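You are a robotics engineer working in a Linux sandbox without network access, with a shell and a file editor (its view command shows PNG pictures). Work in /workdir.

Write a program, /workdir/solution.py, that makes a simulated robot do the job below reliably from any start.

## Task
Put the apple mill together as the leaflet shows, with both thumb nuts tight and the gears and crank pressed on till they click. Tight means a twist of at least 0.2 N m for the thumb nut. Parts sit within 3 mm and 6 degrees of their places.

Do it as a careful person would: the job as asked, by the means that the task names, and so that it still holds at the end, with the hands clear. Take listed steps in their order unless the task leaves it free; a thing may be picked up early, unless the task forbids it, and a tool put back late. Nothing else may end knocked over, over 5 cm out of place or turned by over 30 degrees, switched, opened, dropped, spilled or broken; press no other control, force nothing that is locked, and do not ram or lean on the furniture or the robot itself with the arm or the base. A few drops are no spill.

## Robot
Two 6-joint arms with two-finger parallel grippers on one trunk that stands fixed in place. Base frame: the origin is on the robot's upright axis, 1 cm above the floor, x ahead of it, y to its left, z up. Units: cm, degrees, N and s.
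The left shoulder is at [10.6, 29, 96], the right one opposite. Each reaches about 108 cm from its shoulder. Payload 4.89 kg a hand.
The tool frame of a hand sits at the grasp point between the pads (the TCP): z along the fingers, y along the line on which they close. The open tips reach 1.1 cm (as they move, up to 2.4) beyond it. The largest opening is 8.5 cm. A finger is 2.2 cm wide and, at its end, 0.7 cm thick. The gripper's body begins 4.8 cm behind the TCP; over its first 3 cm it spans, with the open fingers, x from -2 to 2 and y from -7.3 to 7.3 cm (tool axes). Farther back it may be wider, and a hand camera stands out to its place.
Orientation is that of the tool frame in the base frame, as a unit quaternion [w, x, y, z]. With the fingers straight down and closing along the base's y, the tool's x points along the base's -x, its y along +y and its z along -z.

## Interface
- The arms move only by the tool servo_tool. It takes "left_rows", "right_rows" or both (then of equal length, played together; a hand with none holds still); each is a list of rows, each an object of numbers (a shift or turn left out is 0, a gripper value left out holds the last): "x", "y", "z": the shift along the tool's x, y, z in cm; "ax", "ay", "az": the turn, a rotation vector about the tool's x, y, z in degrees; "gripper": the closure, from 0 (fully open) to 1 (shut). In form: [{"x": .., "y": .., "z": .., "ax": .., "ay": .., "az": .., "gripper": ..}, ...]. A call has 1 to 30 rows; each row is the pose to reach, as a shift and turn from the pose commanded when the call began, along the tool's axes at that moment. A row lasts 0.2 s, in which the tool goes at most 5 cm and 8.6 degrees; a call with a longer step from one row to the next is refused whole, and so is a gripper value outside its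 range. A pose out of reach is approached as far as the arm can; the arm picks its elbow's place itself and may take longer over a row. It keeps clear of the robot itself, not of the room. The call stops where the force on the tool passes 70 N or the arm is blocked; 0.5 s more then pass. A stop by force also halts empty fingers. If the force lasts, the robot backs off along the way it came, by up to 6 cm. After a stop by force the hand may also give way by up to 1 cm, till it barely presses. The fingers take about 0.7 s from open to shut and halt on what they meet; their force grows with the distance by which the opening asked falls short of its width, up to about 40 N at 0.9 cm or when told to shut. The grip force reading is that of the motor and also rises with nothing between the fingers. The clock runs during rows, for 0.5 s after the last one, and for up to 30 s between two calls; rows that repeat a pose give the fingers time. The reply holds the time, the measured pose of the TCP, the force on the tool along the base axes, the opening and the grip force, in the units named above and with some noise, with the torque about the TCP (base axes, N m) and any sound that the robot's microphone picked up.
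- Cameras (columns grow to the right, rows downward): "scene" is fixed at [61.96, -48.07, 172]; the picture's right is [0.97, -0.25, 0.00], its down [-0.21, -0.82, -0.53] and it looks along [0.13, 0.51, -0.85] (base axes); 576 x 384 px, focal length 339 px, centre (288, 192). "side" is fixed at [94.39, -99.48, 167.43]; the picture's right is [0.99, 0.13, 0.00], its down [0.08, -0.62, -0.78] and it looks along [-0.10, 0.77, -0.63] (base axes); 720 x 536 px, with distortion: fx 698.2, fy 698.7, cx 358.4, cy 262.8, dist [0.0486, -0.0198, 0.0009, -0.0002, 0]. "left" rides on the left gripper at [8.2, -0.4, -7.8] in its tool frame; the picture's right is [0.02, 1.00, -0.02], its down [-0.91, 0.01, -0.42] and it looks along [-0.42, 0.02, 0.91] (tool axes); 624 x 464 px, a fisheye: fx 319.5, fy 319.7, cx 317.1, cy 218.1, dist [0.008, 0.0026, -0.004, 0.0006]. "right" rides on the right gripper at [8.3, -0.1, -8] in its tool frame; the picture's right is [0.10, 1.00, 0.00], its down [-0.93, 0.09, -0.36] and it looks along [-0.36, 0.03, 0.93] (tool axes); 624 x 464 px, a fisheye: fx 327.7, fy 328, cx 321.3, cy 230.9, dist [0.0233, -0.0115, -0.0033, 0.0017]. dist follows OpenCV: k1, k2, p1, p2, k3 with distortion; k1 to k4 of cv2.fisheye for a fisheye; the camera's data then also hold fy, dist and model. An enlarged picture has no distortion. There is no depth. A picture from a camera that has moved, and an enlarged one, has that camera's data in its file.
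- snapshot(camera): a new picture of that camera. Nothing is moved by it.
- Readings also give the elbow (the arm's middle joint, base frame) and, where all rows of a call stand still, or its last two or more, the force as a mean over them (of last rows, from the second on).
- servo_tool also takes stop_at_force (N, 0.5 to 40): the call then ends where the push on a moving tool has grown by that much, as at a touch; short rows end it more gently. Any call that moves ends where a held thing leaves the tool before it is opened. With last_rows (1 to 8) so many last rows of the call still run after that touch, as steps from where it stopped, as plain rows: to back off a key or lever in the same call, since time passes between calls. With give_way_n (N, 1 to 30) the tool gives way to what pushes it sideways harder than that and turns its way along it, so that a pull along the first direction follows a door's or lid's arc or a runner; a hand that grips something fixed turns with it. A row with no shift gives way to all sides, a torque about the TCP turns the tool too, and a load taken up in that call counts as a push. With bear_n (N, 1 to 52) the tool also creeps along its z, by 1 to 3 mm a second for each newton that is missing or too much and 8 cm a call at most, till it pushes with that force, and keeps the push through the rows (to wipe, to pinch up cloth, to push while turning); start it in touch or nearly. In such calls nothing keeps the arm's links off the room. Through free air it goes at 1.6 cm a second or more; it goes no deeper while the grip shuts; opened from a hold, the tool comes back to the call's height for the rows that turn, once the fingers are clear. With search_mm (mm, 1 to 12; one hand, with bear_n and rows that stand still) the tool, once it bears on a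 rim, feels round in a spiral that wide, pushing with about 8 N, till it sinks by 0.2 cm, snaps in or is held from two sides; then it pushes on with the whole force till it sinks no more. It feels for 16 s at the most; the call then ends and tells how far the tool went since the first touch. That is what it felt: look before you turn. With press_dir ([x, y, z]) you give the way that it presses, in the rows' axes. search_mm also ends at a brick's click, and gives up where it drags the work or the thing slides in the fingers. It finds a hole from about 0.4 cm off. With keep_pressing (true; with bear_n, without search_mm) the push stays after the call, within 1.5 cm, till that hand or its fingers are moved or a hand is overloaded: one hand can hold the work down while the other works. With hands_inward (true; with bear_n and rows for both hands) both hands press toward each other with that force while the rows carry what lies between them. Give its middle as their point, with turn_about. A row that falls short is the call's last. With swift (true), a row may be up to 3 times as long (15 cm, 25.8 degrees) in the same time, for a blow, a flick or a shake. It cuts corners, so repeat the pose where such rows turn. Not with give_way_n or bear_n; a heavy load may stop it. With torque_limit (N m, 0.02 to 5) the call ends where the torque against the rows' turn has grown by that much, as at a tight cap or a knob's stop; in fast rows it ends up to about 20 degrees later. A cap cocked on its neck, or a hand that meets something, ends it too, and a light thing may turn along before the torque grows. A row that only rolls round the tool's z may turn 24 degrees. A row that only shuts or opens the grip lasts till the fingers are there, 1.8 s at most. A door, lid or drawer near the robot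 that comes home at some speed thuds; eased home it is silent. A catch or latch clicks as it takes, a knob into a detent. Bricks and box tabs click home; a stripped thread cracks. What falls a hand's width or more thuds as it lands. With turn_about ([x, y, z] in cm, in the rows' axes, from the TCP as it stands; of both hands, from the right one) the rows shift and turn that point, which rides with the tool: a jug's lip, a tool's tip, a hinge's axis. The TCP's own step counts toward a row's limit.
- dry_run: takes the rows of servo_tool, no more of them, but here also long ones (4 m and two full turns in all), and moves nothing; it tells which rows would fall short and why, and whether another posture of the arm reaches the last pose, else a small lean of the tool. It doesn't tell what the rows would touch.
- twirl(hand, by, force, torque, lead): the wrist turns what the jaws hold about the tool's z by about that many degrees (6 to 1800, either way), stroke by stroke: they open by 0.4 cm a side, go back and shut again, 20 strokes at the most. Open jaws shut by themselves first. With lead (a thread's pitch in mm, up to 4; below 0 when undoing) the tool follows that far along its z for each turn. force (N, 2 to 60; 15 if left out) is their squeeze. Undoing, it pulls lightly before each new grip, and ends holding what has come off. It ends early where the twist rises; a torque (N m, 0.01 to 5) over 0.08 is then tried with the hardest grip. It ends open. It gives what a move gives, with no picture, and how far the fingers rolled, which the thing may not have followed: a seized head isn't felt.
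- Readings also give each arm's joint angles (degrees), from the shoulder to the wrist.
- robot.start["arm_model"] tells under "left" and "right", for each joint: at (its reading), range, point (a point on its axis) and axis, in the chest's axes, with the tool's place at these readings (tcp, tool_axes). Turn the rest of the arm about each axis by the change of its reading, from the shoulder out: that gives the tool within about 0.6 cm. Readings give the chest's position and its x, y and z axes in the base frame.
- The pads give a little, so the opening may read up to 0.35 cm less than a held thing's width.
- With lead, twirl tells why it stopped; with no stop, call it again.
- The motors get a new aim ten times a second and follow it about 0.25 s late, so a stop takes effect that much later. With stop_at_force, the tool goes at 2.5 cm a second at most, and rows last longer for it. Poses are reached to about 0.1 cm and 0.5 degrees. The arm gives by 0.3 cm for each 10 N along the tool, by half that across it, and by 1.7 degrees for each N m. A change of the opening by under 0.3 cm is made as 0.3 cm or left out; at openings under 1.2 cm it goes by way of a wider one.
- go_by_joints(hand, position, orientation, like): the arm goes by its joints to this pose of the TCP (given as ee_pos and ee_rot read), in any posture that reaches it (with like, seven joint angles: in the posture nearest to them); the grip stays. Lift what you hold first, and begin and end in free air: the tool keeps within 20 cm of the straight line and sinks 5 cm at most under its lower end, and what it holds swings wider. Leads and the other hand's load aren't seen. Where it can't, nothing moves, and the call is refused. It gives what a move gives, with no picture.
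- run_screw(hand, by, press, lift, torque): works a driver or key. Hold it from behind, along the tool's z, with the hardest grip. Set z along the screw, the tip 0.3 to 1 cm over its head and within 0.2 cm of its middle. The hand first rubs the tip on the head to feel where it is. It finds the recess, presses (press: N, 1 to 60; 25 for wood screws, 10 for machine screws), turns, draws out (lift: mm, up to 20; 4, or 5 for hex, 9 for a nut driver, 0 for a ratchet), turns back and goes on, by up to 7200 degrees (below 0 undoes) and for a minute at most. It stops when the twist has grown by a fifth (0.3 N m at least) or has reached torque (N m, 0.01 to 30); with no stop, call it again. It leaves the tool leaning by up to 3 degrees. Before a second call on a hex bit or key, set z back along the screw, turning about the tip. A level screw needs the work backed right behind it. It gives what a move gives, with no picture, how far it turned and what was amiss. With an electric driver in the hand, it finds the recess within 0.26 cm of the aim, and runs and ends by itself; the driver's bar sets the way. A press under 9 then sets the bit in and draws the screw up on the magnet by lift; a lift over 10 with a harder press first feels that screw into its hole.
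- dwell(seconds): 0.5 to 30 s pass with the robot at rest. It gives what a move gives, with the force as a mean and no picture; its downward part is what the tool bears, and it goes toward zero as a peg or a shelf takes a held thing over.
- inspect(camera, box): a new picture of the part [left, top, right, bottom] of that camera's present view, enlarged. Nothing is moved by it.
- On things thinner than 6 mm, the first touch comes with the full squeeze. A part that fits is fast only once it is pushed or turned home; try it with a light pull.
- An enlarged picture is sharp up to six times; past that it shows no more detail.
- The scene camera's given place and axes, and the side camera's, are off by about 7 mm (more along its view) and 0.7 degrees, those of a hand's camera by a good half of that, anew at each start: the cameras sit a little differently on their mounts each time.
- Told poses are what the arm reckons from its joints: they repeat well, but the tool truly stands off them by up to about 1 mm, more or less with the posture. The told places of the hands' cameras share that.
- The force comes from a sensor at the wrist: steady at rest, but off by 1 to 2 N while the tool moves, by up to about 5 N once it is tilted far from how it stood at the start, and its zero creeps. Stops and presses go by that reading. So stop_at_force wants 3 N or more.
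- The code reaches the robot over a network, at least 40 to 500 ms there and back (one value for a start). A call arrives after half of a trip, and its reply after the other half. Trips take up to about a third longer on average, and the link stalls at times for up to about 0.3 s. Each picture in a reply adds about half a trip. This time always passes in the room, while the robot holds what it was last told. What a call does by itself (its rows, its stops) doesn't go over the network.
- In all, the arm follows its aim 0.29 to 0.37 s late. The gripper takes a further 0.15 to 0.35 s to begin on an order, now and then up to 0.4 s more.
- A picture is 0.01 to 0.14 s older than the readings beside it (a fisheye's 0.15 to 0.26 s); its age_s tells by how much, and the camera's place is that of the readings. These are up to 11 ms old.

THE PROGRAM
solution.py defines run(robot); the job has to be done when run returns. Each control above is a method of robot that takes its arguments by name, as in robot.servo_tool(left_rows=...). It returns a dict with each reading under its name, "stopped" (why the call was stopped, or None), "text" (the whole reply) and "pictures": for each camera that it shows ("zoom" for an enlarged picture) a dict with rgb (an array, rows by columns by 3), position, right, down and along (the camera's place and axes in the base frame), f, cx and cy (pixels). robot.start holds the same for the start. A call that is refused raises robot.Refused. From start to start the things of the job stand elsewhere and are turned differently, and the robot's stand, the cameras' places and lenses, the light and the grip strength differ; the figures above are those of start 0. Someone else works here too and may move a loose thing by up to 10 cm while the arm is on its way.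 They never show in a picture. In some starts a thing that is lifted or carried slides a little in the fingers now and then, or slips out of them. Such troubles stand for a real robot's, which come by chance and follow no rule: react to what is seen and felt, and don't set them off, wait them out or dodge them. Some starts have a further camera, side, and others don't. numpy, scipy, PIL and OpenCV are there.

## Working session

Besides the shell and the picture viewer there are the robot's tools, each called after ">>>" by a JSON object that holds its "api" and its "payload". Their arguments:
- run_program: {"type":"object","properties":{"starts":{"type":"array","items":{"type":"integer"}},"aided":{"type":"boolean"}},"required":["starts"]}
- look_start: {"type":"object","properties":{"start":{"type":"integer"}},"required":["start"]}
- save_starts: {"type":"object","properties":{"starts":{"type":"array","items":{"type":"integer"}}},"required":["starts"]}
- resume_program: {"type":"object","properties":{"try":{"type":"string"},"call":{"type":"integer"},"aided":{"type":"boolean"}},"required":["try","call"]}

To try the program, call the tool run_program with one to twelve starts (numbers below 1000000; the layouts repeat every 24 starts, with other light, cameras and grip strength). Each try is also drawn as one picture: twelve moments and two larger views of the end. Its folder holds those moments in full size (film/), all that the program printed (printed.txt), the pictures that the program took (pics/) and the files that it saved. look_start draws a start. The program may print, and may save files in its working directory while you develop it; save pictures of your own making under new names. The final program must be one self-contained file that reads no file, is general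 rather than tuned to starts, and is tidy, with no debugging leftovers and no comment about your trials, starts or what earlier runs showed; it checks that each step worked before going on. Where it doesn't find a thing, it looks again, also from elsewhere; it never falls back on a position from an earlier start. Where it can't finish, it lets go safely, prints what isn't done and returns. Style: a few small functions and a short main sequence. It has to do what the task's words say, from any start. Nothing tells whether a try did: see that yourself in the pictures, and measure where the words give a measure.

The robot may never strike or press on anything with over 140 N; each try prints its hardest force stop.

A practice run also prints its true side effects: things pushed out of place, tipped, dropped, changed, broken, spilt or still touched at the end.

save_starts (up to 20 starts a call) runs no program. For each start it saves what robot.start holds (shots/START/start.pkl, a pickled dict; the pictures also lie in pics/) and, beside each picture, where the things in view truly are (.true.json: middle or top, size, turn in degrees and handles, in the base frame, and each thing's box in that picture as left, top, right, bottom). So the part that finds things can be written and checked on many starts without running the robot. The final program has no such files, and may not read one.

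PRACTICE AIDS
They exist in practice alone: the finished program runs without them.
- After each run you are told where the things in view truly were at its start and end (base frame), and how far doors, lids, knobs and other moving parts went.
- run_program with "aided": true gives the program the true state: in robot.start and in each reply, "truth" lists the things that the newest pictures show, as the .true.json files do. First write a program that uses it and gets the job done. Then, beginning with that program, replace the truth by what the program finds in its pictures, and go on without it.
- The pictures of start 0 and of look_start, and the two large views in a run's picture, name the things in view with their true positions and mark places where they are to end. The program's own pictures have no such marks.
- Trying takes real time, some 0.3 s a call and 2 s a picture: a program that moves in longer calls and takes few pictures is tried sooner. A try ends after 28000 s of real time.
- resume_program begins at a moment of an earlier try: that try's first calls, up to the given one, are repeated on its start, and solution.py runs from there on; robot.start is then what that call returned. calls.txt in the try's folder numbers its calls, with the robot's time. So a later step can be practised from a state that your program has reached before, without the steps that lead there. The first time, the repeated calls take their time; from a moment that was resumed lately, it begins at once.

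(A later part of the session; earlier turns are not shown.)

```bash
cd /workdir && ls -la . src dev && wc -l src/* && cat build.py && cat src/head.py src/a_geometry.py src/b_parts.py
```

```text
.:
total 124
drwxr-xr-x  8 agent agent  4096 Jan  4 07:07 .
drwxr-xr-x 22 root  root   4096 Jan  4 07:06 ..
-rw-r--r--  1 agent agent   883 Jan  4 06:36 build.py
drwxr-xr-x  2 agent agent  4096 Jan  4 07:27 dev
-rw-r--r--  1 agent agent   507 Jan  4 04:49 mont.py
drwxr-xr-x  2 agent agent  4096 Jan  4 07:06 pics
drwxr-xr-x 19 agent agent  4096 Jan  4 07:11 runs
drwxr-xr-x 34 agent agent  4096 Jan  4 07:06 shots
-rw-r--r--  1 agent agent   555 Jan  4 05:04 show.py
-rw-r--r--  1 agent agent 80482 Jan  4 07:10 solution.py
drwxr-xr-x  2 agent agent  4096 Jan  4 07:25 src
drwxr-xr-x  3 agent agent  4096 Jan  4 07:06 start0

dev:
total 380
drwxr-xr-x 2 agent agent  4096 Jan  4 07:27 .
drwxr-xr-x 8 agent agent  4096 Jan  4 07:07 ..
-rw-r--r-- 1 agent agent  2863 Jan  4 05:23 ba.py
-rw-r--r-- 1 agent agent  2874 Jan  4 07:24 dbg.py
-rw-r--r-- 1 agent agent   860 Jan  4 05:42 exp_small.py
-rw-r--r-- 1 agent agent   139 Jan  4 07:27 fails.py
-rw-r--r-- 1 agent agent 41269 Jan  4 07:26 leaf_1.pkl
-rw-r--r-- 1 agent agent 57901 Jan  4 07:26 leaf_10.pkl
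-rw-r--r-- 1 agent agent 50653 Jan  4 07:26 leaf_3.pkl
-rw-r--r-- 1 agent agent 35653 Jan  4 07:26 leaf_4.pkl
-rw-r--r-- 1 agent agent 33901 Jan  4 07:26 leaf_7.pkl
-rw-r--r-- 1 agent agent 34813 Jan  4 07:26 leaf_8.pkl
-rwxr-xr-x 1 agent agent   393 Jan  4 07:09 lg.sh
-rw-r--r-- 1 agent agent  4101 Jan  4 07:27 lib.py
-rw-r--r-- 1 agent agent   514 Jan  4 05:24 m1.py
-rw-r--r-- 1 agent agent  1116 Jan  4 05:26 m2.py
-rw-r--r-- 1 agent agent   854 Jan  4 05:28 m3.py
-rw-r--r-- 1 agent agent  2385 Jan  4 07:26 plan_test.py
-rw-r--r-- 1 agent agent  8251 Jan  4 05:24 pm.py
-rw-r--r-- 1 agent agent 12295 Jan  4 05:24 poses.pkl
-rwxr-xr-x 1 agent agent   288 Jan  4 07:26 pt.sh
-rw-r--r-- 1 agent agent   684 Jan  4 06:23 run_a.py
-rw-r--r-- 1 agent agent   930 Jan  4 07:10 run_b.py
-rw-r--r-- 1 agent agent   518 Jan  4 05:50 run_survey.py
-rw-r--r-- 1 agent agent  1023 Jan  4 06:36 see.py
-rw-r--r-- 1 agent agent  2051 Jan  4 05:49 sv_opt.py
-rw-r--r-- 1 agent agent   231 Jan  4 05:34 tr.py
-rw-r--r-- 1 agent agent  6242 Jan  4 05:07 x_lib.py

src:
total 112
drwxr-xr-x 2 agent agent  4096 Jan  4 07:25 .
drwxr-xr-x 8 agent agent  4096 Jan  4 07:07 ..
-rw-r--r-- 1 agent agent  8240 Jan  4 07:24 a_geometry.py
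-rw-r--r-- 1 agent agent  8627 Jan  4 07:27 b_parts.py
-rw-r--r-- 1 agent agent  8569 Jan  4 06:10 c_vision.py
-rw-r--r-- 1 agent agent  8528 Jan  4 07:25 d_arm.py
-rw-r--r-- 1 agent agent  3565 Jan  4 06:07 e_calibrate.py
-rw-r--r-- 1 agent agent  7701 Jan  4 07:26 f_find.py
-rw-r--r-- 1 agent agent  9278 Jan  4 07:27 g_bench.py
-rw-r--r-- 1 agent agent  7429 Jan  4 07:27 h_plan.py
-rw-r--r-- 1 agent agent   381 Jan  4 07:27 head.py
-rw-r--r-- 1 agent agent 12832 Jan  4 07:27 i_steps.py
-rw-r--r-- 1 agent agent  2201 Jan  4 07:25 j_main.py
  206 src/a_geometry.py
  171 src/b_parts.py
  162 src/c_vision.py
  174 src/d_arm.py
   57 src/e_calibrate.py
  143 src/f_find.py
  183 src/g_bench.py
  130 src/h_plan.py
   15 src/head.py
  274 src/i_steps.py
   54 src/j_main.py
 1569 total
import sys,glob,re
# build.py [extra files...]: debug build; build.py final: the tidy one
final=sys.argv[1:]==['final']
state=''
for a in sys.argv[1:]:
    if ':' in a:
        import pickle,base64
        run,call=a.split(':');sys.argv.remove(a)
        st=pickle.load(open(glob.glob(f'runs/{run}*/states.pkl')[0],'rb'))['states'][int(call)]
        state=f"import base64\nSTATE = pickle.loads(base64.b64decode({base64.b64encode(pickle.dumps(st))!r})); CALLS[0] = {call}\n"
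files=['src/head.py']+([] if final else ['dev/dbg.py'])+sorted(glob.glob('src/?_*.py'))+([] if final else sys.argv[1:])
parts=[open(f).read().strip('\n') for f in files]
text='\n\n\n'.join(parts)+'\n'+state
if final: text=''.join(l for l in text.splitlines(True) if not l.rstrip().endswith('#dbg'))
compile(text,'solution.py','exec');open('solution.py','w').write(text);print(len(text.splitlines()),'lines')
import copy
import itertools
import math
import re
from collections import namedtuple
from functools import cached_property, lru_cache
from operator import itemgetter

import cv2
import numpy as np
from scipy import ndimage
from scipy.optimize import least_squares
from scipy.spatial import ConvexHull
from scipy.spatial.transform import Rotation
from scipy.stats import trim_mean
# ---------------------------------------------------------------- poses and solids

UP = np.array([0.0, 0.0, 1.0])
inv = np.linalg.inv
norm = np.linalg.norm
first = itemgetter(0)


def pose(axes=np.eye(3), place=(0, 0, 0)):
    T = np.eye(4)
    T[:3, :3], T[:3, 3] = axes, place
    return T


def shift(x=0.0, y=0.0, z=0.0):
    return pose(place=(x, y, z))


def turn(axis, degrees):
    i, j = {"x": (1, 2), "y": (2, 0), "z": (0, 1)}[axis]
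    c, s = math.cos(math.radians(degrees)), math.sin(math.radians(degrees))
    T = np.eye(4)
    T[i, i], T[i, j], T[j, i], T[j, j] = c, -s, s, c
    return T


def motion(v):
    """The pose for six numbers: a shift in cm and a rotation vector in degrees."""
    return pose(cv2.Rodrigues(np.radians(np.asarray(v[3:6], float)))[0], v[:3])


def numbers(T):
    return np.r_[T[:3, 3], Rotation.from_matrix(T[:3, :3]).as_rotvec(degrees=True)]


def apply(T, points):
    return np.asarray(points, float) @ T[:3, :3].T + T[:3, 3]


def unit(v):
    return np.asarray(v, float) / (norm(v, axis=-1, keepdims=True) + 1e-12)


def apart(A, B):
    """Distance and angle between two poses."""
    cosine = (np.sum(A[:3, :3] * B[:3, :3]) - 1) / 2
    return norm(A[:3, 3] - B[:3, 3]), math.degrees(math.acos(min(1.0, max(-1.0, cosine))))


def between(A, B, share):
    return A @ motion(numbers(inv(A) @ B) * share)


def heading(T):
    return math.degrees(math.atan2(T[1, 0], T[0, 0]))


def wrap(angle, period=360.0):
    return (angle + period / 2) % period - period / 2


DOWN = turn("y", 180)
SIDES = (-1, 1)

# A convex solid between two outlines; `cone` is (foot, head, foot radius, head radius) if it is round.
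Solid = namedtuple("Solid", "low high cone", defaults=[None])


def box(x, y, z):
    outline = [(x[0], y[0]), (x[1], y[0]), (x[1], y[1]), (x[0], y[1])]
    return prism(outline, z)


def prism(outline, z):
    return Solid(*(np.array([(x, y, level) for x, y in outline], float) for level in z))


def span(half, middle=0.0):
    return middle - half, middle + half


def circle(radius, count):
    angles = np.arange(count) * 2 * np.pi / count
    return radius * np.c_[np.cos(angles), np.sin(angles), np.zeros(count)]


def lathe(*profile):
    """Round solids about z; the profile lists (z, radius) from foot to head."""
    return [Solid(circle(r0, 12) + z0 * UP, circle(r1, 12) + z1 * UP, (z0 * UP, z1 * UP, r0, r1))
            for (z0, r0), (z1, r1) in zip(profile, profile[1:]) if z1 > z0]


def placed(T, solids):
    return [Solid(apply(T, s.low), apply(T, s.high), s.cone and (*apply(T, s.cone[:2]), *s.cone[2:]))
            for s in solids]


def twice(solids):
    return solids + placed(turn("z", 180), solids)


def line(a, b, step):
    """Edge samples (place and direction) along a straight line."""
    count = max(1, round(norm(np.subtract(b, a)) / step + 0.013))
    shares = (np.arange(count)[:, None] + 0.5) / count
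    return np.c_[a + shares * np.subtract(b, a), np.tile(unit(np.subtract(b, a)), (count, 1))]


def ring(middle, radius, step, axis=UP):
    """Edge samples round a circle."""
    u = unit(np.cross(axis, (0.3, 0.5, 0.8)))
    rays = circle(1, max(10, round(2 * np.pi * radius / step)))[:, :2] @ [u, np.cross(axis, u)]
    return np.c_[middle + radius * rays, np.cross(axis, rays)]


class Shape:
    """A union of convex solids, with the edges that a camera can see on it."""

    def __init__(self, solids, marks=(), step=0.4):
        self.solids, self.marks, self.step = solids, marks, step
        corners = [np.vstack(s[:2]) for s in solids]
        faces = [np.unique(ConvexHull(c).equations.round(5), axis=0) for c in corners]
        most = max(map(len, faces))
        self.planes = np.array([f[np.arange(most) % len(f)] for f in faces], np.float32)
        self.bounds = np.array([(c.min(0), c.max(0)) for c in corners])
        self.corners = np.vstack(corners)
        self.middle = (self.corners.min(0) + self.corners.max(0)) / 2
        self.radius = norm(self.corners - self.middle, axis=1).max()

    def distance(self, points, near=slice(None)):
        """Signed distance of the points from the shape (a lower bound outside it)."""
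        planes = self.planes[near]
        heights = np.float32(points) @ planes[..., :3].reshape(-1, 3).T + planes[..., 3].ravel()
        return heights.reshape(len(points), len(planes), -1).max(2).min(1)

    def hides(self, points, eye):
        """Which of the points the shape hides from the eye."""
        rays = eye - points
        lengths = norm(rays, axis=1, keepdims=True)
        normals = self.planes[..., :3].reshape(-1, 3).T
        heights = np.float32(points) @ normals + self.planes[..., 3].ravel() + np.float32(0.015)
        slopes = np.float32(rays / lengths) @ normals + np.float32(1e-9)
        cuts, slopes = (a.reshape(len(points), *self.planes.shape[:2]) for a in (-heights / slopes, slopes))
        enter = np.maximum(np.where(slopes < 0, cuts, -1e9).max(2), 0.02)
        leave = np.minimum(np.where(slopes >= 0, cuts, 1e9).min(2), lengths)
        return (enter < leave).any(1)

    @cached_property
    def creases(self):
        straight, curved = [np.zeros((0, 6))], list(self.marks)
        for s in self.solids:
            if s.cone:
                axis = unit(s.cone[1] - s.cone[0])
                curved += [ring(s.cone[k], s.cone[2 + k], self.step, axis) for k in (0, 1)]
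            else:
                for starts, ends in ((s.low, np.roll(s.low, 1, 0)), (s.high, np.roll(s.high, 1, 0)), s[:2]):
                    straight += [line(a, b, self.step) for a, b in zip(starts, ends) if norm(a - b) > 0.15]
        edges = np.vstack(straight)
        if len(edges):
            u = unit(np.cross(edges[:, 3:], (0.31, 0.52, 0.79)))
            v = np.cross(edges[:, 3:], u)
            filled = sum(self.distance(edges[:, :3] + c * u + s * v) < 0 for c, s, _ in circle(0.04, 24))
            edges = edges[(abs(filled - 12) > 1) & (filled < 23)]
        edges = np.vstack([edges, *curved])
        return edges[np.sort(np.unique(edges[:, :3].round(2), axis=0, return_index=True)[1])]

    def edges(self, eye):
        """Creases, and the outlines of round solids as seen from the eye."""
        found = [self.creases]
        for a, b, ra, rb in (s.cone for s in self.solids if s.cone):
            axis, ray = unit(b - a), eye - a
            across = ray - axis * (ray @ axis)
            cosine = (ra + (rb - ra) * (ray @ axis) / norm(b - a)) / (norm(across) + 1e-9)
            if abs(cosine) < 0.9:
                for side in SIDES:
                    out = unit(across) * cosine + side * np.cross(axis, unit(across)) * math.sqrt(1 - cosine ** 2)
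                    found.append(line(a + ra * out, b + rb * out, self.step / 1.5))
        return np.vstack(found)

    @cached_property
    def skin(self):
        """Points all over the surface, for collision checks."""
        points = []
        for s in self.solids:
            count = math.ceil(norm(s.high - s.low, axis=1).max() / 0.8)
            for share in np.linspace(0, 1, count + 1):
                outline = s.low + share * (s.high - s.low)
                points += [outline] + [line(a, b, 0.8)[:, :3] for a, b in zip(outline, np.roll(outline, 1, 0))]
        points = np.vstack(points)
        points = points[self.distance(points) > -0.05]
        return points[np.unique((points / 0.6).round(), axis=0, return_index=True)[1]]

    def closest(self, points, enough):
        """The least distance of any of the points from the shape, or `enough` if it is more."""
        low, high = self.bounds[:, 0] - enough, self.bounds[:, 1] + enough
        points = points[((points > low.min(0)) & (points < high.max(0))).all(1)]
        near = ((points.max(0, initial=-1e9) > low) & (points.min(0, initial=1e9) < high)).all(1)
        return min(enough, self.distance(points, near).min()) if near.any() else enough


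def gap(a, A, b, B, enough=1.0):
    """The distance between two shapes at their poses (below 0 if they overlap), or `enough` if it is more."""
    if norm(apply(A, a.middle) - apply(B, b.middle)) > a.radius + b.radius + enough:
        return enough
    T = inv(B) @ A
    return min(b.closest(apply(T, a.skin), enough), a.closest(apply(inv(T), b.skin), enough))
# ---------------------------------------------------------------- the parts and how to hold them

WIDEST, PAD = 8.53, 2.2


def tip_reach(opening):
    """How far the finger tips stand out beyond the TCP."""
    return 1.1 + 5.7 * (math.sqrt(1 - ((opening / 2 - 0.52) / 5.7) ** 2) - 0.756)


class Grip:
    """The tool's pose in the part's frame, the width between the pads, and how much less good this grip is."""

    def __init__(self, pose, width, cost):
        self.pose, self.width, self.cost = pose, width, cost


def pinches(site, width, tilts, cost=0.0):
    """Grips whose pads reach down to the site and close along its y, leaning about that line."""
    grips = []
    for tilt in tilts:
        corner = -np.sign(tilt) * PAD / 2
        T = site @ DOWN @ shift(corner * max(-1, 1 - abs(tilt) / 45)) @ turn("y", tilt)
        T = T @ shift(-corner, 0, -tip_reach(width))
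        grips += [Grip(T @ turn("z", flip), width, cost) for flip in (0, 180)]
    return grips


def turns(axis, count):
    return [turn(axis, 360 * k / count) for k in range(count)]


class Kind:
    """A sort of part: `alike` are the turns that leave it as it is, `stances` the ways it rests on the table."""

    def __init__(self, name, shape, alike=turns("z", 2), stances=(np.eye(4),), grips=(), count=1):
        self.name, self.shape, self.stances, self.grips, self.count = name, shape, stances, grips, count
        self.alike = np.array(alike)


TILTS, STEEP_TILTS = range(-50, 51, 10), range(-60, 61, 10)
ACROSS = turn("z", 90)
WALL, WALL_TOP, AXLE, AXLE_HEIGHT = 7.1, 12.15, 2.9, 11.47


def frame():
    """Its label faces -y; the rollers lie along y."""
    wall = span(0.9, WALL)
    half = [box(span(2.25), wall, (1.8, WALL_TOP)), box((5.87, 11), span(4.85), (1.45, 1.8))]
    half += placed(shift(0, WALL), lathe((WALL_TOP, 0.4), (14.15, 0.4), (14.3, 0.3)))
    for s in SIDES:
        for x0, x1, top in ((2.25, 3.55, 10.87), (3.55, 6.07, WALL_TOP), (6.07, 7.13, 8.05), (7.13, 8.2, WALL_TOP)):
            half.append(box((s * x0, s * x1), wall, (1.8, top)))
        half.append(box((s * 6.07, s * 7.13), (6.65, 8), (8.05, WALL_TOP)))
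        half += placed(shift(s * 4.8, WALL), lathe((WALL_TOP, 0.28), (12.55, 0.28), (12.98, 0.15)))
    base = [box(span(11), y, z) for y, z in (((-12, 9.5), (0, 1.45)), ((-12, -4.85), (1.45, 1.8)),
                                             ((4.85, 9.5), (1.45, 1.8)))]
    label = apply(shift(y=-8.02) @ turn("x", 90), box(span(3.53), (3.5, 5.37), (0, 0)).low)
    marks = [line(a, b, 0.4) for a, b in zip(label, np.roll(label, 1, 0))]
    grips = [g for s in SIDES for g in pinches(shift(0, s * WALL, 9.3), 1.8, range(-30, 31, 15))]
    return Kind("frame", Shape(twice(half) + base, marks), [np.eye(4)], grips=grips)


def dish():
    def outline(inset):
        corners = [np.array([5.05 * sx, 4.05 * sy, 0]) + circle(0.7 - inset, 8)[(2 * k + n) % 8]
                   for k, (sx, sy) in enumerate(((1, 1), (-1, 1), (-1, -1), (1, -1))) for n in range(3)]
        return np.array(corners)

    outer, inner = outline(0), outline(0.28)
    walls = [prism(np.array([outer[k - 1], outer[k], inner[k], inner[k - 1]])[:, :2], (0.3, 4.45)) for k in range(12)]
    grips = [g for y in (-1.5, 0, 1.5) for g in pinches(shift(5.61, y, 2.2) @ ACROSS, 0.28, TILTS, abs(y) / 3)]
    grips += pinches(shift(0, 4.61, 2.2), 0.28, TILTS)
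    return Kind("pulp dish", Shape(walls + [prism(outer[:, :2], (0, 0.3))]), grips=grips)


def roller(name, *tip, count=1):
    """It lies along y, with its long end toward -y."""
    profile = [(-9.65, 0.6), (-6.1, 0.6), (-6.1, 0.73), (-5.86, 1.0), (-4.17, 1.0), (-4.17, 2.68)]
    profile += [(-z, radius) for z, radius in profile[:0:-1]] + list(tip)
    grips = [g for tilt in range(-30, 31, 15) for g in pinches(shift(z=-1.1 - abs(tilt) / 45) @ ACROSS, 5.3, [tilt])]
    return Kind(name, Shape(placed(turn("x", 90), lathe(*profile))), turns("y", 48), (shift(z=4.0), shift(z=2.68)), grips, count)


def board():
    thick = span(0.5)
    solids = [box(thick, span(6.59), (0, 4.05)), box(thick, span(6), (4.05, 7.82)), box(span(0.9), span(4), (0, 0.6))]
    return Kind("scraper board", Shape(solids + twice([box(thick, (3.1, 6), (7.82, 8.65))])),
                grips=[g for tilt in TILTS for g in pinches(shift(z=5.7 + (tilt / 50) ** 2) @ ACROSS, 1.0, [tilt])], count=2)


def bar():
    holes = [ring((x, 0, z), 0.33 if x else 0.44, 0.2) for x in (-4.8, 0, 4.8) for z in (0, 1.2)]
    over = shift(z=1.2) @ turn("x", 180)
    return Kind("bearing bar", Shape([box(span(7.8), span(0.85), (0, 1.2))], holes),
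                [T @ side for T in turns("z", 2) for side in (np.eye(4), over)],
                grips=[g for x in (0, -3, 3) for g in pinches(shift(x, 0, 0.22), 1.7, TILTS, abs(x))], count=2)


def nut():
    shape = Shape(lathe((0, 0.76), (0.8, 0.76), (0.8, 1.42), (2, 1.42)), [ring(z * UP, 0.42, 0.15) for z in (0, 2)], 0.2)
    grips = [g for tilt in TILTS for g in pinches(shift(z=0.6 - abs(tilt) / 130), 2.8, [tilt])]
    return Kind("thumb nut", shape, turns("z", 24), grips=grips, count=2)


def gear(name, teeth, root, pitch, tip, bore):
    """Its hub points along z."""
    flank = [(root - 0.1, 0.33), (pitch, 0.27), (tip, 0.09)]
    tooth = prism([(x, -y) for x, y in flank] + flank[::-1], (0, 1.4))
    solids = lathe((0, root), (1.4, root), (1.4, 1.2), (2.8, 1.2)) + [placed(T, [tooth])[0] for T in turns("z", teeth)]
    return Kind(name, Shape(solids, [ring(z * UP, bore, 0.15) for z in (0, 2.8)], 0.3), turns("z", teeth),
                grips=pinches(shift(z=1.55), 2.4, STEEP_TILTS))


def crank():
    """Its hub stands on z, and its arm points along -y."""
    handle = placed(shift(y=-6.15), lathe((0.65, 0.69), (1.95, 1.1), (5.17, 1.1), (5.67, 0.79)))
    shape = Shape(lathe((0, 1.3), (2.2, 1.3)) + [box(span(0.78), (-6.87, -1.1), (0.01, 0.65))] + handle,
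                  [ring(z * UP, 0.61, 0.15) for z in (0, 2.2)], 0.3)
    stances = [shift(z=1.3) @ turn("x", 1.9) @ turn("y", 90 * s) for s in SIDES] + [np.eye(4)]
    grips = [g for tilt in range(-90, 91, 15) for g in pinches(shift(0.5 * np.sign(tilt), 0, 0.8), 2.6, [tilt])]
    grips += pinches(shift(z=0.3) @ ACROSS, 2.6, range(-30, 61, 15))
    return Kind("crank", shape, [np.eye(4)], stances, grips)


def hopper():
    def corner(z):
        share = max(0, z - 2.3) / 6.2
        return 6 + 3 * share, 5 + 1.8 * share

    def side(z):
        x, y = corner(z)
        return np.array([(-x, y, z), (x, y, z), (x - 0.63, y - 0.62, z), (0.63 - x, y - 0.62, z)])

    def end(z, start=-99, stop=99):
        x, y = corner(z)
        return np.array([(x, max(start, -y), z), (x, min(stop, y), z),
                         (x - 0.63, min(stop, y - 0.62), z), (x - 0.63, max(start, 0.62 - y), z)])

    half = [Solid(side(0), side(2.3)), Solid(side(2.3), side(8.5)), Solid(end(0), end(2.3)), Solid(end(2.3), end(7.7)),
            Solid(end(7.7, stop=-1.25), end(8.5, stop=-1.25)), Solid(end(7.7, 1.25), end(8.5, 1.25)),
            box((6, 6.85), span(3), (1.2, 1.92))]
    grips = pinches(shift(0, 5.7, 5.8) @ turn("x", -16.2), 0.6, range(-40, 41, 10))
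    grips += pinches(shift(7.1, 0, 5.2) @ ACROSS @ turn("x", 25.8), 0.57, range(-20, 21, 10), 0.5)
    return Kind("hopper", Shape(twice(half)), grips=grips)


def guard():
    wide = span(1.2)
    solids = [box(span(10.2), wide, (0.5, 2.2)), box(span(7.7), wide, (0, 0.5))] + twice([box((8.73, 10.2), wide, (0, 0.5))])
    return Kind("finger guard", Shape(solids), grips=[g for x in (0, -4, 4) for g in pinches(shift(x, 0, 0.3), 2.4, TILTS, abs(x) / 2)])


def rest():
    spans = ((-7, -5.2, 4.08), (-5.2, -3.8, 3.4), (-3.8, 3.8, 4.08), (3.8, 5.2, 3.4), (5.2, 7, 4.08))
    wall = [box((x0, x1), (6.5, 7.7), (0.45, top)) for x0, x1, top in spans]
    return Kind("roller rest", Shape([box(span(7), span(8), (0, 0.45))] + twice(wall)))


def crate():
    walls = [box(span(12.9), (8.2, 8.9), (0, 6.4)), box((12.2, 12.9), span(8.2), (0, 6.4))]
    return Kind("apple crate", Shape(twice(walls), step=0.8))


FRAME, DISH, BOARD, BAR, NUT, CRANK, HOPPER, GUARD = frame(), dish(), board(), bar(), nut(), crank(), hopper(), guard()
ROLLER = roller("roller", (9.65, 0.6), count=2)
LONG_ROLLER = roller("long roller", (12.8, 0.6), (13.1, 0.43))
SHORT_ROLLER = roller("short roller", (8.15, 0.6), (8.15, 0.45), (10.5, 0.45), (10.8, 0.3))
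SMALL_GEAR, LARGE_GEAR = gear("small gear", 12, 2.0, 2.49, 2.83, 0.47), gear("large gear", 16, 2.81, 3.33, 3.67, 0.63)
REST, CRATE = rest(), crate()
LEAFLET = Kind("leaflet", Shape([Solid(box((0, 19.3), span(21), (0, 0)).low, box((15.3, 16), span(21), (26.5, 26.5)).low)]))
```

```bash
cd /workdir && cat src/c_vision.py src/d_arm.py
```

```text
# ---------------------------------------------------------------- fitting shapes to pictures

def camera_pose(picture):
    axes = np.array([picture["right"], picture["down"], picture["along"]], float).T
    return pose(Rotation.from_matrix(axes).as_matrix(), picture["position"])


class View:
    """A picture, its lens, and the camera's pose; `blinds` are the shapes that ride in front of it."""

    def __init__(self, picture, correction=np.eye(4), blinds=(), hand=None):
        self.told, self.hand, self.blinds = camera_pose(picture), hand, blinds
        self.pose = self.told @ correction
        self.rgb = np.asarray(picture["rgb"])
        self.size = np.array(self.rgb.shape[1::-1])
        self.f = np.array([picture["f"], picture.get("fy", picture["f"])])
        self.centre = np.array([picture["cx"], picture["cy"]]) - 0.5
        self.model, self.dist = picture.get("model"), picture.get("dist")

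    @cached_property
    def image(self):
        """Smoothed, on a scale on which an edge is about as strong in shade as in light."""
        return np.log(cv2.GaussianBlur(np.float32(self.rgb), (0, 0), 0.7) + 40)

    def project(self, points, field=1.6):
        """Pixels of points in the base frame; those outside the lens's field land far off."""
        p = (np.asarray(points, float) - self.pose[:3, 3]) @ self.pose[:3, :3]
        xy = p[:, :2] / np.maximum(p[:, 2:], 1e-3)
        r = norm(xy, axis=1, keepdims=True) + 1e-9
        if self.model == "fisheye":
            t = np.arctan(r)
            xy = xy / r * t * np.polyval([*self.dist[::-1], 1], t * t)
        return np.where(r < field, xy * self.f + self.centre, -1e4)

    def rays(self, pixels):
        """Directions of pixels of the fisheye, in the camera's axes."""
        xy = cv2.fisheye.undistortPoints(((pixels - self.centre) / self.f)[None], np.eye(3), np.float64(self.dist))[0]
        return unit(np.c_[xy, np.ones(len(xy))])

    def holds(self, pixels, rim=4):
        return ((pixels > rim) & (pixels < self.size - 1 - rim)).all(1)

    @cached_property
    def mask(self):
        """Where the gripper doesn't block the view."""
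        mask = np.ones(self.size[::-1], np.uint8)
        for shape, T in self.blinds:
            for solid in shape.solids:
                pixels = self.project(apply(self.pose @ T, np.vstack(solid[:2])), 1e4)
                cv2.fillConvexPoly(mask, cv2.convexHull(np.int32(pixels)), 0)
        return mask

    def clear(self, points):
        """Which far points lie in the picture and beside the gripper."""
        pixels = self.project(points)
        columns, rows = np.clip(pixels, 0, self.size - 1).astype(int).T
        return self.holds(pixels) & (self.mask[rows, columns] > 0)

    def sees(self, points, things):
        """Which points lie in the picture with none of the (shape, pose) things in front."""
        seen = self.holds(self.project(points))
        eye = self.pose[:3, 3]
        for shape, T in [*things, *((shape, self.pose @ T) for shape, T in self.blinds)]:
            rays, middle = unit(points - eye), apply(T, shape.middle) - eye
            near = seen & (norm(np.cross(rays, middle), axis=1) < shape.radius)
            if near.any():
                seen[near] = ~shape.hides(apply(inv(T), points[near]), apply(inv(T), eye))
        return seen

    def edges(self, shape, T, others=()):
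        """The shape's visible edge samples, in its own frame."""
        edges = shape.edges(apply(inv(T), self.pose[:3, 3]))
        points = apply(T, edges[:, :3])
        across = norm(np.cross(unit(points - self.pose[:3, 3]), edges[:, 3:] @ T[:3, :3].T), axis=1)
        return edges[self.sees(points, [(shape, T), *others]) & (across > 0.3)]


class Scan:
    """The picture's edge strength along a short line across each of a shape's edge samples."""

    def __init__(self, view, edges, T, sigma=None, reach=6):
        points = edges[:, :3]
        self.pixels = view.project(apply(T, points))
        along = unit(view.project(apply(T, points + 0.01 * edges[:, 3:])) - self.pixels)
        self.normals = np.c_[-along[:, 1], along[:, 0]]
        moved = [view.project(apply(T @ motion(v), points)) - self.pixels for v in np.eye(6) * 0.01]
        self.slopes = np.clip(np.einsum("kni,ni->nk", moved, self.normals) / 0.01, -500, 500)
        if sigma is not None:
            reach = int(np.clip(2.5 * np.percentile(norm(self.slopes * sigma, axis=1), 90), reach, 90))
        self.reach = reach
        lines = self.pixels[:, None] + np.arange(-reach - 1, reach + 2)[:, None] * self.normals[:, None]
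        strips = [cv2.remap(view.image, np.float32(lines + k * along[:, None]), None, cv2.INTER_LINEAR,
                            borderMode=cv2.BORDER_REPLICATE) for k in (-2, -1, 0, 1, 2)]
        mean, ends = sum(strips) / 5, (strips[4] + strips[3] - strips[1] - strips[0])[:, 1:-1] / 6
        self.strength = np.maximum(norm(mean[:, 2:] - mean[:, :-2], axis=2) / 2 - norm(ends, axis=2), 0)
        self.peaks = (self.strength >= ndimage.maximum_filter1d(self.strength, 5, axis=1)) \
            * self.strength ** 2 / (self.strength ** 2 + 0.04 ** 2)
        self.peaks[:, [0, -1]] = 0

    def nearest(self, width):
        """Offset (pixels) and quality (0 to 1) of the best edge near each sample."""
        offsets = np.arange(-self.reach, self.reach + 1)
        best = np.clip((self.peaks * np.exp(-0.5 * (offsets / width) ** 2)).argmax(1), 1, 2 * self.reach - 1)
        rows = np.arange(len(best))
        a, b, c = (self.strength[rows, best + k] for k in (-1, 0, 1))
        return offsets[best] + np.clip((c - a) / (2 * (2 * b - a - c) + 1e-6), -0.5, 0.5), self.peaks[rows, best]

    def support(self):
        offsets, quality = self.nearest(1.5)
        return quality * np.exp(-0.5 * (offsets / 1.2) ** 2)

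    def votes(self, moves, blur):
        """How well each of many small moves of the shape lays its edges on the picture's."""
        width = max(1.0, float(np.median(norm(self.slopes * blur, axis=1))))
        spread = ndimage.grey_dilation(self.peaks, size=(1, 2 * round(width / 2) + 1))
        spread = np.pad(ndimage.gaussian_filter1d(spread, width * 0.7, axis=1), ((0, 0), (1, 1)))
        rows = np.arange(0, len(spread), len(spread) // 250 + 1)
        columns = np.clip((moves @ self.slopes[rows].T + self.reach + 1.5).astype(int), 0, 2 * self.reach + 2)
        return spread[rows, columns].mean(1) * len(spread)


# A fitted pose, the share of its edges that the pictures bear out, their number, and the weight of the fit.
Fit = namedtuple("Fit", "pose score count weight")


def search(scans, sigma, offset):
    """The move, within sigma of the expected pose, that the scans vote for most."""
    random = np.random.default_rng(0)
    total = sum(len(scan.pixels) for scan in scans)
    moves = random.normal(size=(1500, 6)) * sigma
    moves[0] = 0
    for share in (0.3, 0.15, 0.07):
        votes = sum(scan.votes(moves, sigma * share) for scan in scans) / total
        best = moves[np.argsort(0.004 * (((moves + offset) / sigma) ** 2).sum(1) - votes)[:30]]
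        moves = np.vstack([best, np.repeat(best, 25, 0) + random.normal(size=(750, 6)) * sigma * share * 0.7])
    return best[0]


def fit(shape, expected, views, sigma, others=(), coarse=True):
    """Lays the shape's edges on those of the pictures; sigma tells how far off it may be, in its own axes."""
    sigma, T, weight = np.array(sigma, float), expected, np.zeros((6, 6))

    def visible():
        return [(view, edges) for view in views for edges in [view.edges(shape, T, others)] if len(edges) > 5]

    for share in (1.0, 0.3) if coarse else ():
        scans = [Scan(view, edges, T, sigma * share) for view, edges in visible()]
        if scans:
            T = T @ motion(search(scans, sigma * share, numbers(inv(expected) @ T) * share))
    seen = visible()
    if not seen:
        return Fit(expected, 0.0, 0, weight)
    for width in (3.0, 2.0, 1.5, 1.2, 1.0, 1.0):
        weight, pull = np.zeros((6, 6)), -numbers(inv(expected) @ T) / sigma ** 2
        for view, edges in seen:
            scan = Scan(view, edges, T)
            offsets, quality = scan.nearest(width)
            weighted = scan.slopes.T * quality / (1 + (offsets / width) ** 2) ** 2 * 0.3
            weight, pull = weight + weighted @ scan.slopes, pull + weighted @ offsets
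        T = T @ motion(np.linalg.solve(weight + np.diag(sigma ** -2), pull))
    support = np.concatenate([Scan(view, edges, T).support() for view, edges in seen])
    return Fit(T, float(support.mean()), len(support), weight)
# ---------------------------------------------------------------- the arms

HANDS = ("left", "right")
MIRROR = np.diag([1.0, -1, 1, 1])
SHOULDER = np.array([6.0, -42.0, 96.0])
UPPER_ARM, FOREARM, WRIST_ASIDE, WRIST_AHEAD, HAND_LENGTH = 42.5, 39.2, 13.35, 10.0, 24.2
JOINT_RANGE = np.array([(-120, 120), (-90, 110), (3, 162), (-65, 270), (10, 170), (-175, 175)])


def mirrored(side, T):
    """The left arm is the mirror image of the right one."""
    return T if side == "right" else MIRROR @ T @ MIRROR


def links(q):
    upper = shift(*SHOULDER) @ turn("z", q[0]) @ turn("y", q[1])
    lower = upper @ shift(z=UPPER_ARM) @ turn("y", q[2])
    wrist = lower @ shift(0, WRIST_ASIDE, FOREARM) @ turn("y", -q[3])
    return upper, lower, wrist, wrist @ shift(WRIST_AHEAD) @ turn("x", 90 - q[4])


def tool_pose(side, q):
    return mirrored(side, links(q)[3] @ turn("z", -q[5]) @ shift(z=-HAND_LENGTH) @ DOWN)


def posture(side, T):
    """Joint angles for a tool pose, or for an array of them; NaN where the arm can't take it."""
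    T = mirrored(side, T)
    x, y, z = np.moveaxis(T[..., :3, 3] - HAND_LENGTH * T[..., :3, 2] - SHOULDER, -1, 0)
    with np.errstate(invalid="ignore"):
        pan = np.arctan2(y, x) - np.arcsin(WRIST_ASIDE / np.hypot(x, y))
        c, s = np.cos(pan)[..., None], np.sin(pan)[..., None]
        ahead, aside = c * T[..., 0, :3] + s * T[..., 1, :3], c * T[..., 1, :3] - s * T[..., 0, :3]
        pitch = np.arctan2(-ahead[..., 2], -T[..., 2, 2])
        a = np.sqrt(x * x + y * y - WRIST_ASIDE ** 2) - WRIST_AHEAD * np.cos(pitch)
        b = z + WRIST_AHEAD * np.sin(pitch)
        elbow = np.arccos((a * a + b * b - UPPER_ARM ** 2 - FOREARM ** 2) / (2 * UPPER_ARM * FOREARM))
        lift = np.arctan2(a, b) - np.arctan2(FOREARM * np.sin(elbow), UPPER_ARM + FOREARM * np.cos(elbow))
        q = np.degrees(np.stack([pan, lift, elbow, lift + elbow - pitch, np.arccos(aside[..., 2]),
                                 np.arctan2(aside[..., 0], aside[..., 1])], -1))
    return np.where(((q > JOINT_RANGE[:, 0]) & (q < JOINT_RANGE[:, 1])).all(-1, keepdims=True), q, np.nan)


def strain(side, T):
    """How awkward a tool pose is for the arm: 0 at ease, infinite near a limit."""
    _, _, elbow, _, bend, roll = np.moveaxis(posture(side, T), -1, 0)
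    excess = np.maximum([(34 - elbow) / 19, (abs(bend - 90) - 40) / 27, (abs(roll) - 135) / 32], 0)
    return np.where((excess < 1).all(0), 3 * (excess ** 2).sum(0), np.inf)


# For each link, the balls (x, y, z, radius) that cover it.
LINK_BALLS = [np.array(balls, float) for balls in (
    [(0, 13.8, z, 7) for z in range(0, 44, 7)] + [(0, 6, UPPER_ARM, 7)],
    [(0, 0, z, 6.5 if z < 6 else 5.3) for z in range(0, 41, 5)] + [(0, 5, FOREARM, 5.3)],
    [(x, 0, 0, 5.2) for x in (-2, 2, 6)],
    [(0, 0, z, 5) for z in (2, -2, -6)] + [(0, 0, -10, 4.5)])]


def arm_balls(side, q):
    middles = np.vstack([apply(T, balls[:, :3]) for T, balls in zip(links(q), LINK_BALLS)])
    return middles * (1, 1 if side == "right" else -1, 1), np.vstack(LINK_BALLS)[:, 3]


@lru_cache(None)
def jaws(opening):
    """The gripper up to its flange, in the tool frame."""
    half, tip = opening / 2, tip_reach(opening)
    levels = [(tip, PAD / 2, half, half + 0.75), (tip - 3.8, PAD / 2, half, half + 1.35),
              (tip - 4.8, 1.95, half - 0.4, half + 2.8), (-6.2 - 0.2 * opening, 1.95, 0, 6.2 + 0.17 * opening),
              (-10.3, 1.95, 0, 5.0 + 0.3 * opening)]
    outlines = [box(span(x), (inner, outer), (z, z)).low for z, x, inner, outer in levels]
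    finger = [Solid(a, b) for a, b in zip(outlines, outlines[1:])]
    return Shape(twice(finger) + [box(span(1.95), span(4.2), (-7, -4.8)), box(span(3.2), span(3.8), (-10.3, -7.5))])


def housing(camera):
    """The flange, the camera and their fittings, in the tool frame."""
    x, y, z = camera[:3, 3]
    strut = Solid(box((2, 4), span(1.3), (-13, -13)).low, box(span(1.4, x + 0.6), span(1.3, y), (z - 2.4, z - 2.4)).low)
    return Shape(lathe((-15, 4.1), (-10.3, 3.9)) + [strut, box((-5.6, -3), span(1.8), (-12.2, -8.2))]
                 + placed(camera, [box(span(1.5), span(1.5), (-3.2, 0.1))]))


def straight(A, B, step=4.5, angle=8.0):
    """The poses along the straight way from A to B."""
    distance, degrees = apart(A, B)
    count = max(1, math.ceil(max(distance / step, degrees / angle)))
    return [between(A, B, k / count) for k in range(1, count + 1)]


def sweep(side, a, b):
    """The tool's poses while the joints go evenly from one posture to another."""
    count = 1
    while True:
        poses = [tool_pose(side, a + (b - a) * k / count) for k in range(count + 1)]
        excess = (np.array([apart(A, B) for A, B in zip(poses, poses[1:])]) / (4.4, 7.6)).max()
        if excess <= 1:
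            return poses[1:]
        count = max(count + 1, int(count * excess))


class Trouble(Exception):
    """A step didn't go as planned."""


class Arm:
    """One arm: its readings, its moves and its camera. `load` is the thing in its fingers."""

    def __init__(self, robot, side):
        self.robot, self.side = robot, side
        self.mounts, self.correction, self.load, self.clicked = [], np.eye(4), None, False
        self.read(robot.start)
        self.aim = self.pose
        self.look()
        self.housing = housing(self.mount)

    def read(self, reply):
        w, x, y, z = reply[self.side + "_ee_rot"]
        self.pose = pose(Rotation.from_quat([x, y, z, w]).as_matrix(), reply[self.side + "_ee_pos"])
        self.joints = np.delete(reply[self.side + "_joint angles"], 2)
        self.opening = reply[self.side + "_gripper_width"]
        self.force = np.array(reply[self.side + "_contact_force"])
        self.stopped = reply["stopped"] or ""
        self.clicked |= bool(re.search("heard.*(snap|click)", reply["text"]))
        self.text = reply["text"]  #dbg

    def call(self, tool, aim=None, **arguments):
        """Runs one of the robot's tools; rows count from its aim, which the readings show only roughly."""
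        try:
            self.read(getattr(self.robot, tool)(**arguments))
        except self.robot.Refused as refusal:
            raise Trouble(f"a move was refused ({refusal})") from refusal
        self.aim = self.pose if aim is None or self.stopped else aim
        if np.less(apart(self.aim, self.pose), (0.16, 0.7)).all():
            self.aim = between(self.aim, self.pose, 0.2)
        trace(self, tool, aim, arguments)  #dbg
        if self.load and self.opening < 0.5 * self.load.grip.width:
            part, self.load = self.load, None
            raise Trouble(f"the {part.kind.name} slipped out of the fingers")

    def follow(self, poses, opening=None, **options):
        """Leads the tool through the poses; False if it was stopped on the way."""
        rows = [T for A, B in zip([self.aim, *poses], poses) for T in straight(A, B, 4.8, 8.4)]
        grip = {} if opening is None else {"gripper": float(np.clip(1 - opening / WIDEST, 0, 1))}
        while rows:
            count = len(list(itertools.takewhile(lambda T: apart(self.aim, T)[1] < 170, rows[:30])))
            steps = [dict(zip(("x", "y", "z", "ax", "ay", "az"), numbers(inv(self.aim) @ T).tolist()), **grip)
                     for T in rows[:count]]
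            self.call("servo_tool", rows[count - 1], **{self.side + "_rows": steps}, **options)
            if self.stopped:
                return False
            rows = [T for B in rows[count:count + 1] for T in straight(self.aim, B, 4.8, 8.4)] + rows[count + 1:]
        return True

    def slide(self, T, step=2.5, opening=None, **options):
        return self.follow(straight(self.aim, T, step, 2 * step + 1) + [T], opening, **options)

    def open(self, opening):
        self.follow([self.aim], opening)

    def feel(self, direction):
        """Bears lightly in that direction and feels round for a way in."""
        self.call("servo_tool", **{self.side + "_rows": [{}] * 3}, bear_n=8, search_mm=3,
                  press_dir=(direction @ self.pose[:3, :3]).tolist())

    def look(self):
        reply = self.robot.snapshot(camera=self.side)
        picture = reply["pictures"][self.side]
        self.mounts.append(numbers(inv(self.pose) @ camera_pose(picture)))
        self.mount = motion(trim_mean(self.mounts, 0.25))
        self.pose = camera_pose(picture) @ inv(self.mount)
        blind = jaws(round(self.opening, 1)), inv(self.mount @ self.correction)
        keep(self, picture, reply)  #dbg
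        return View(picture, self.correction, [blind], self.side)
```

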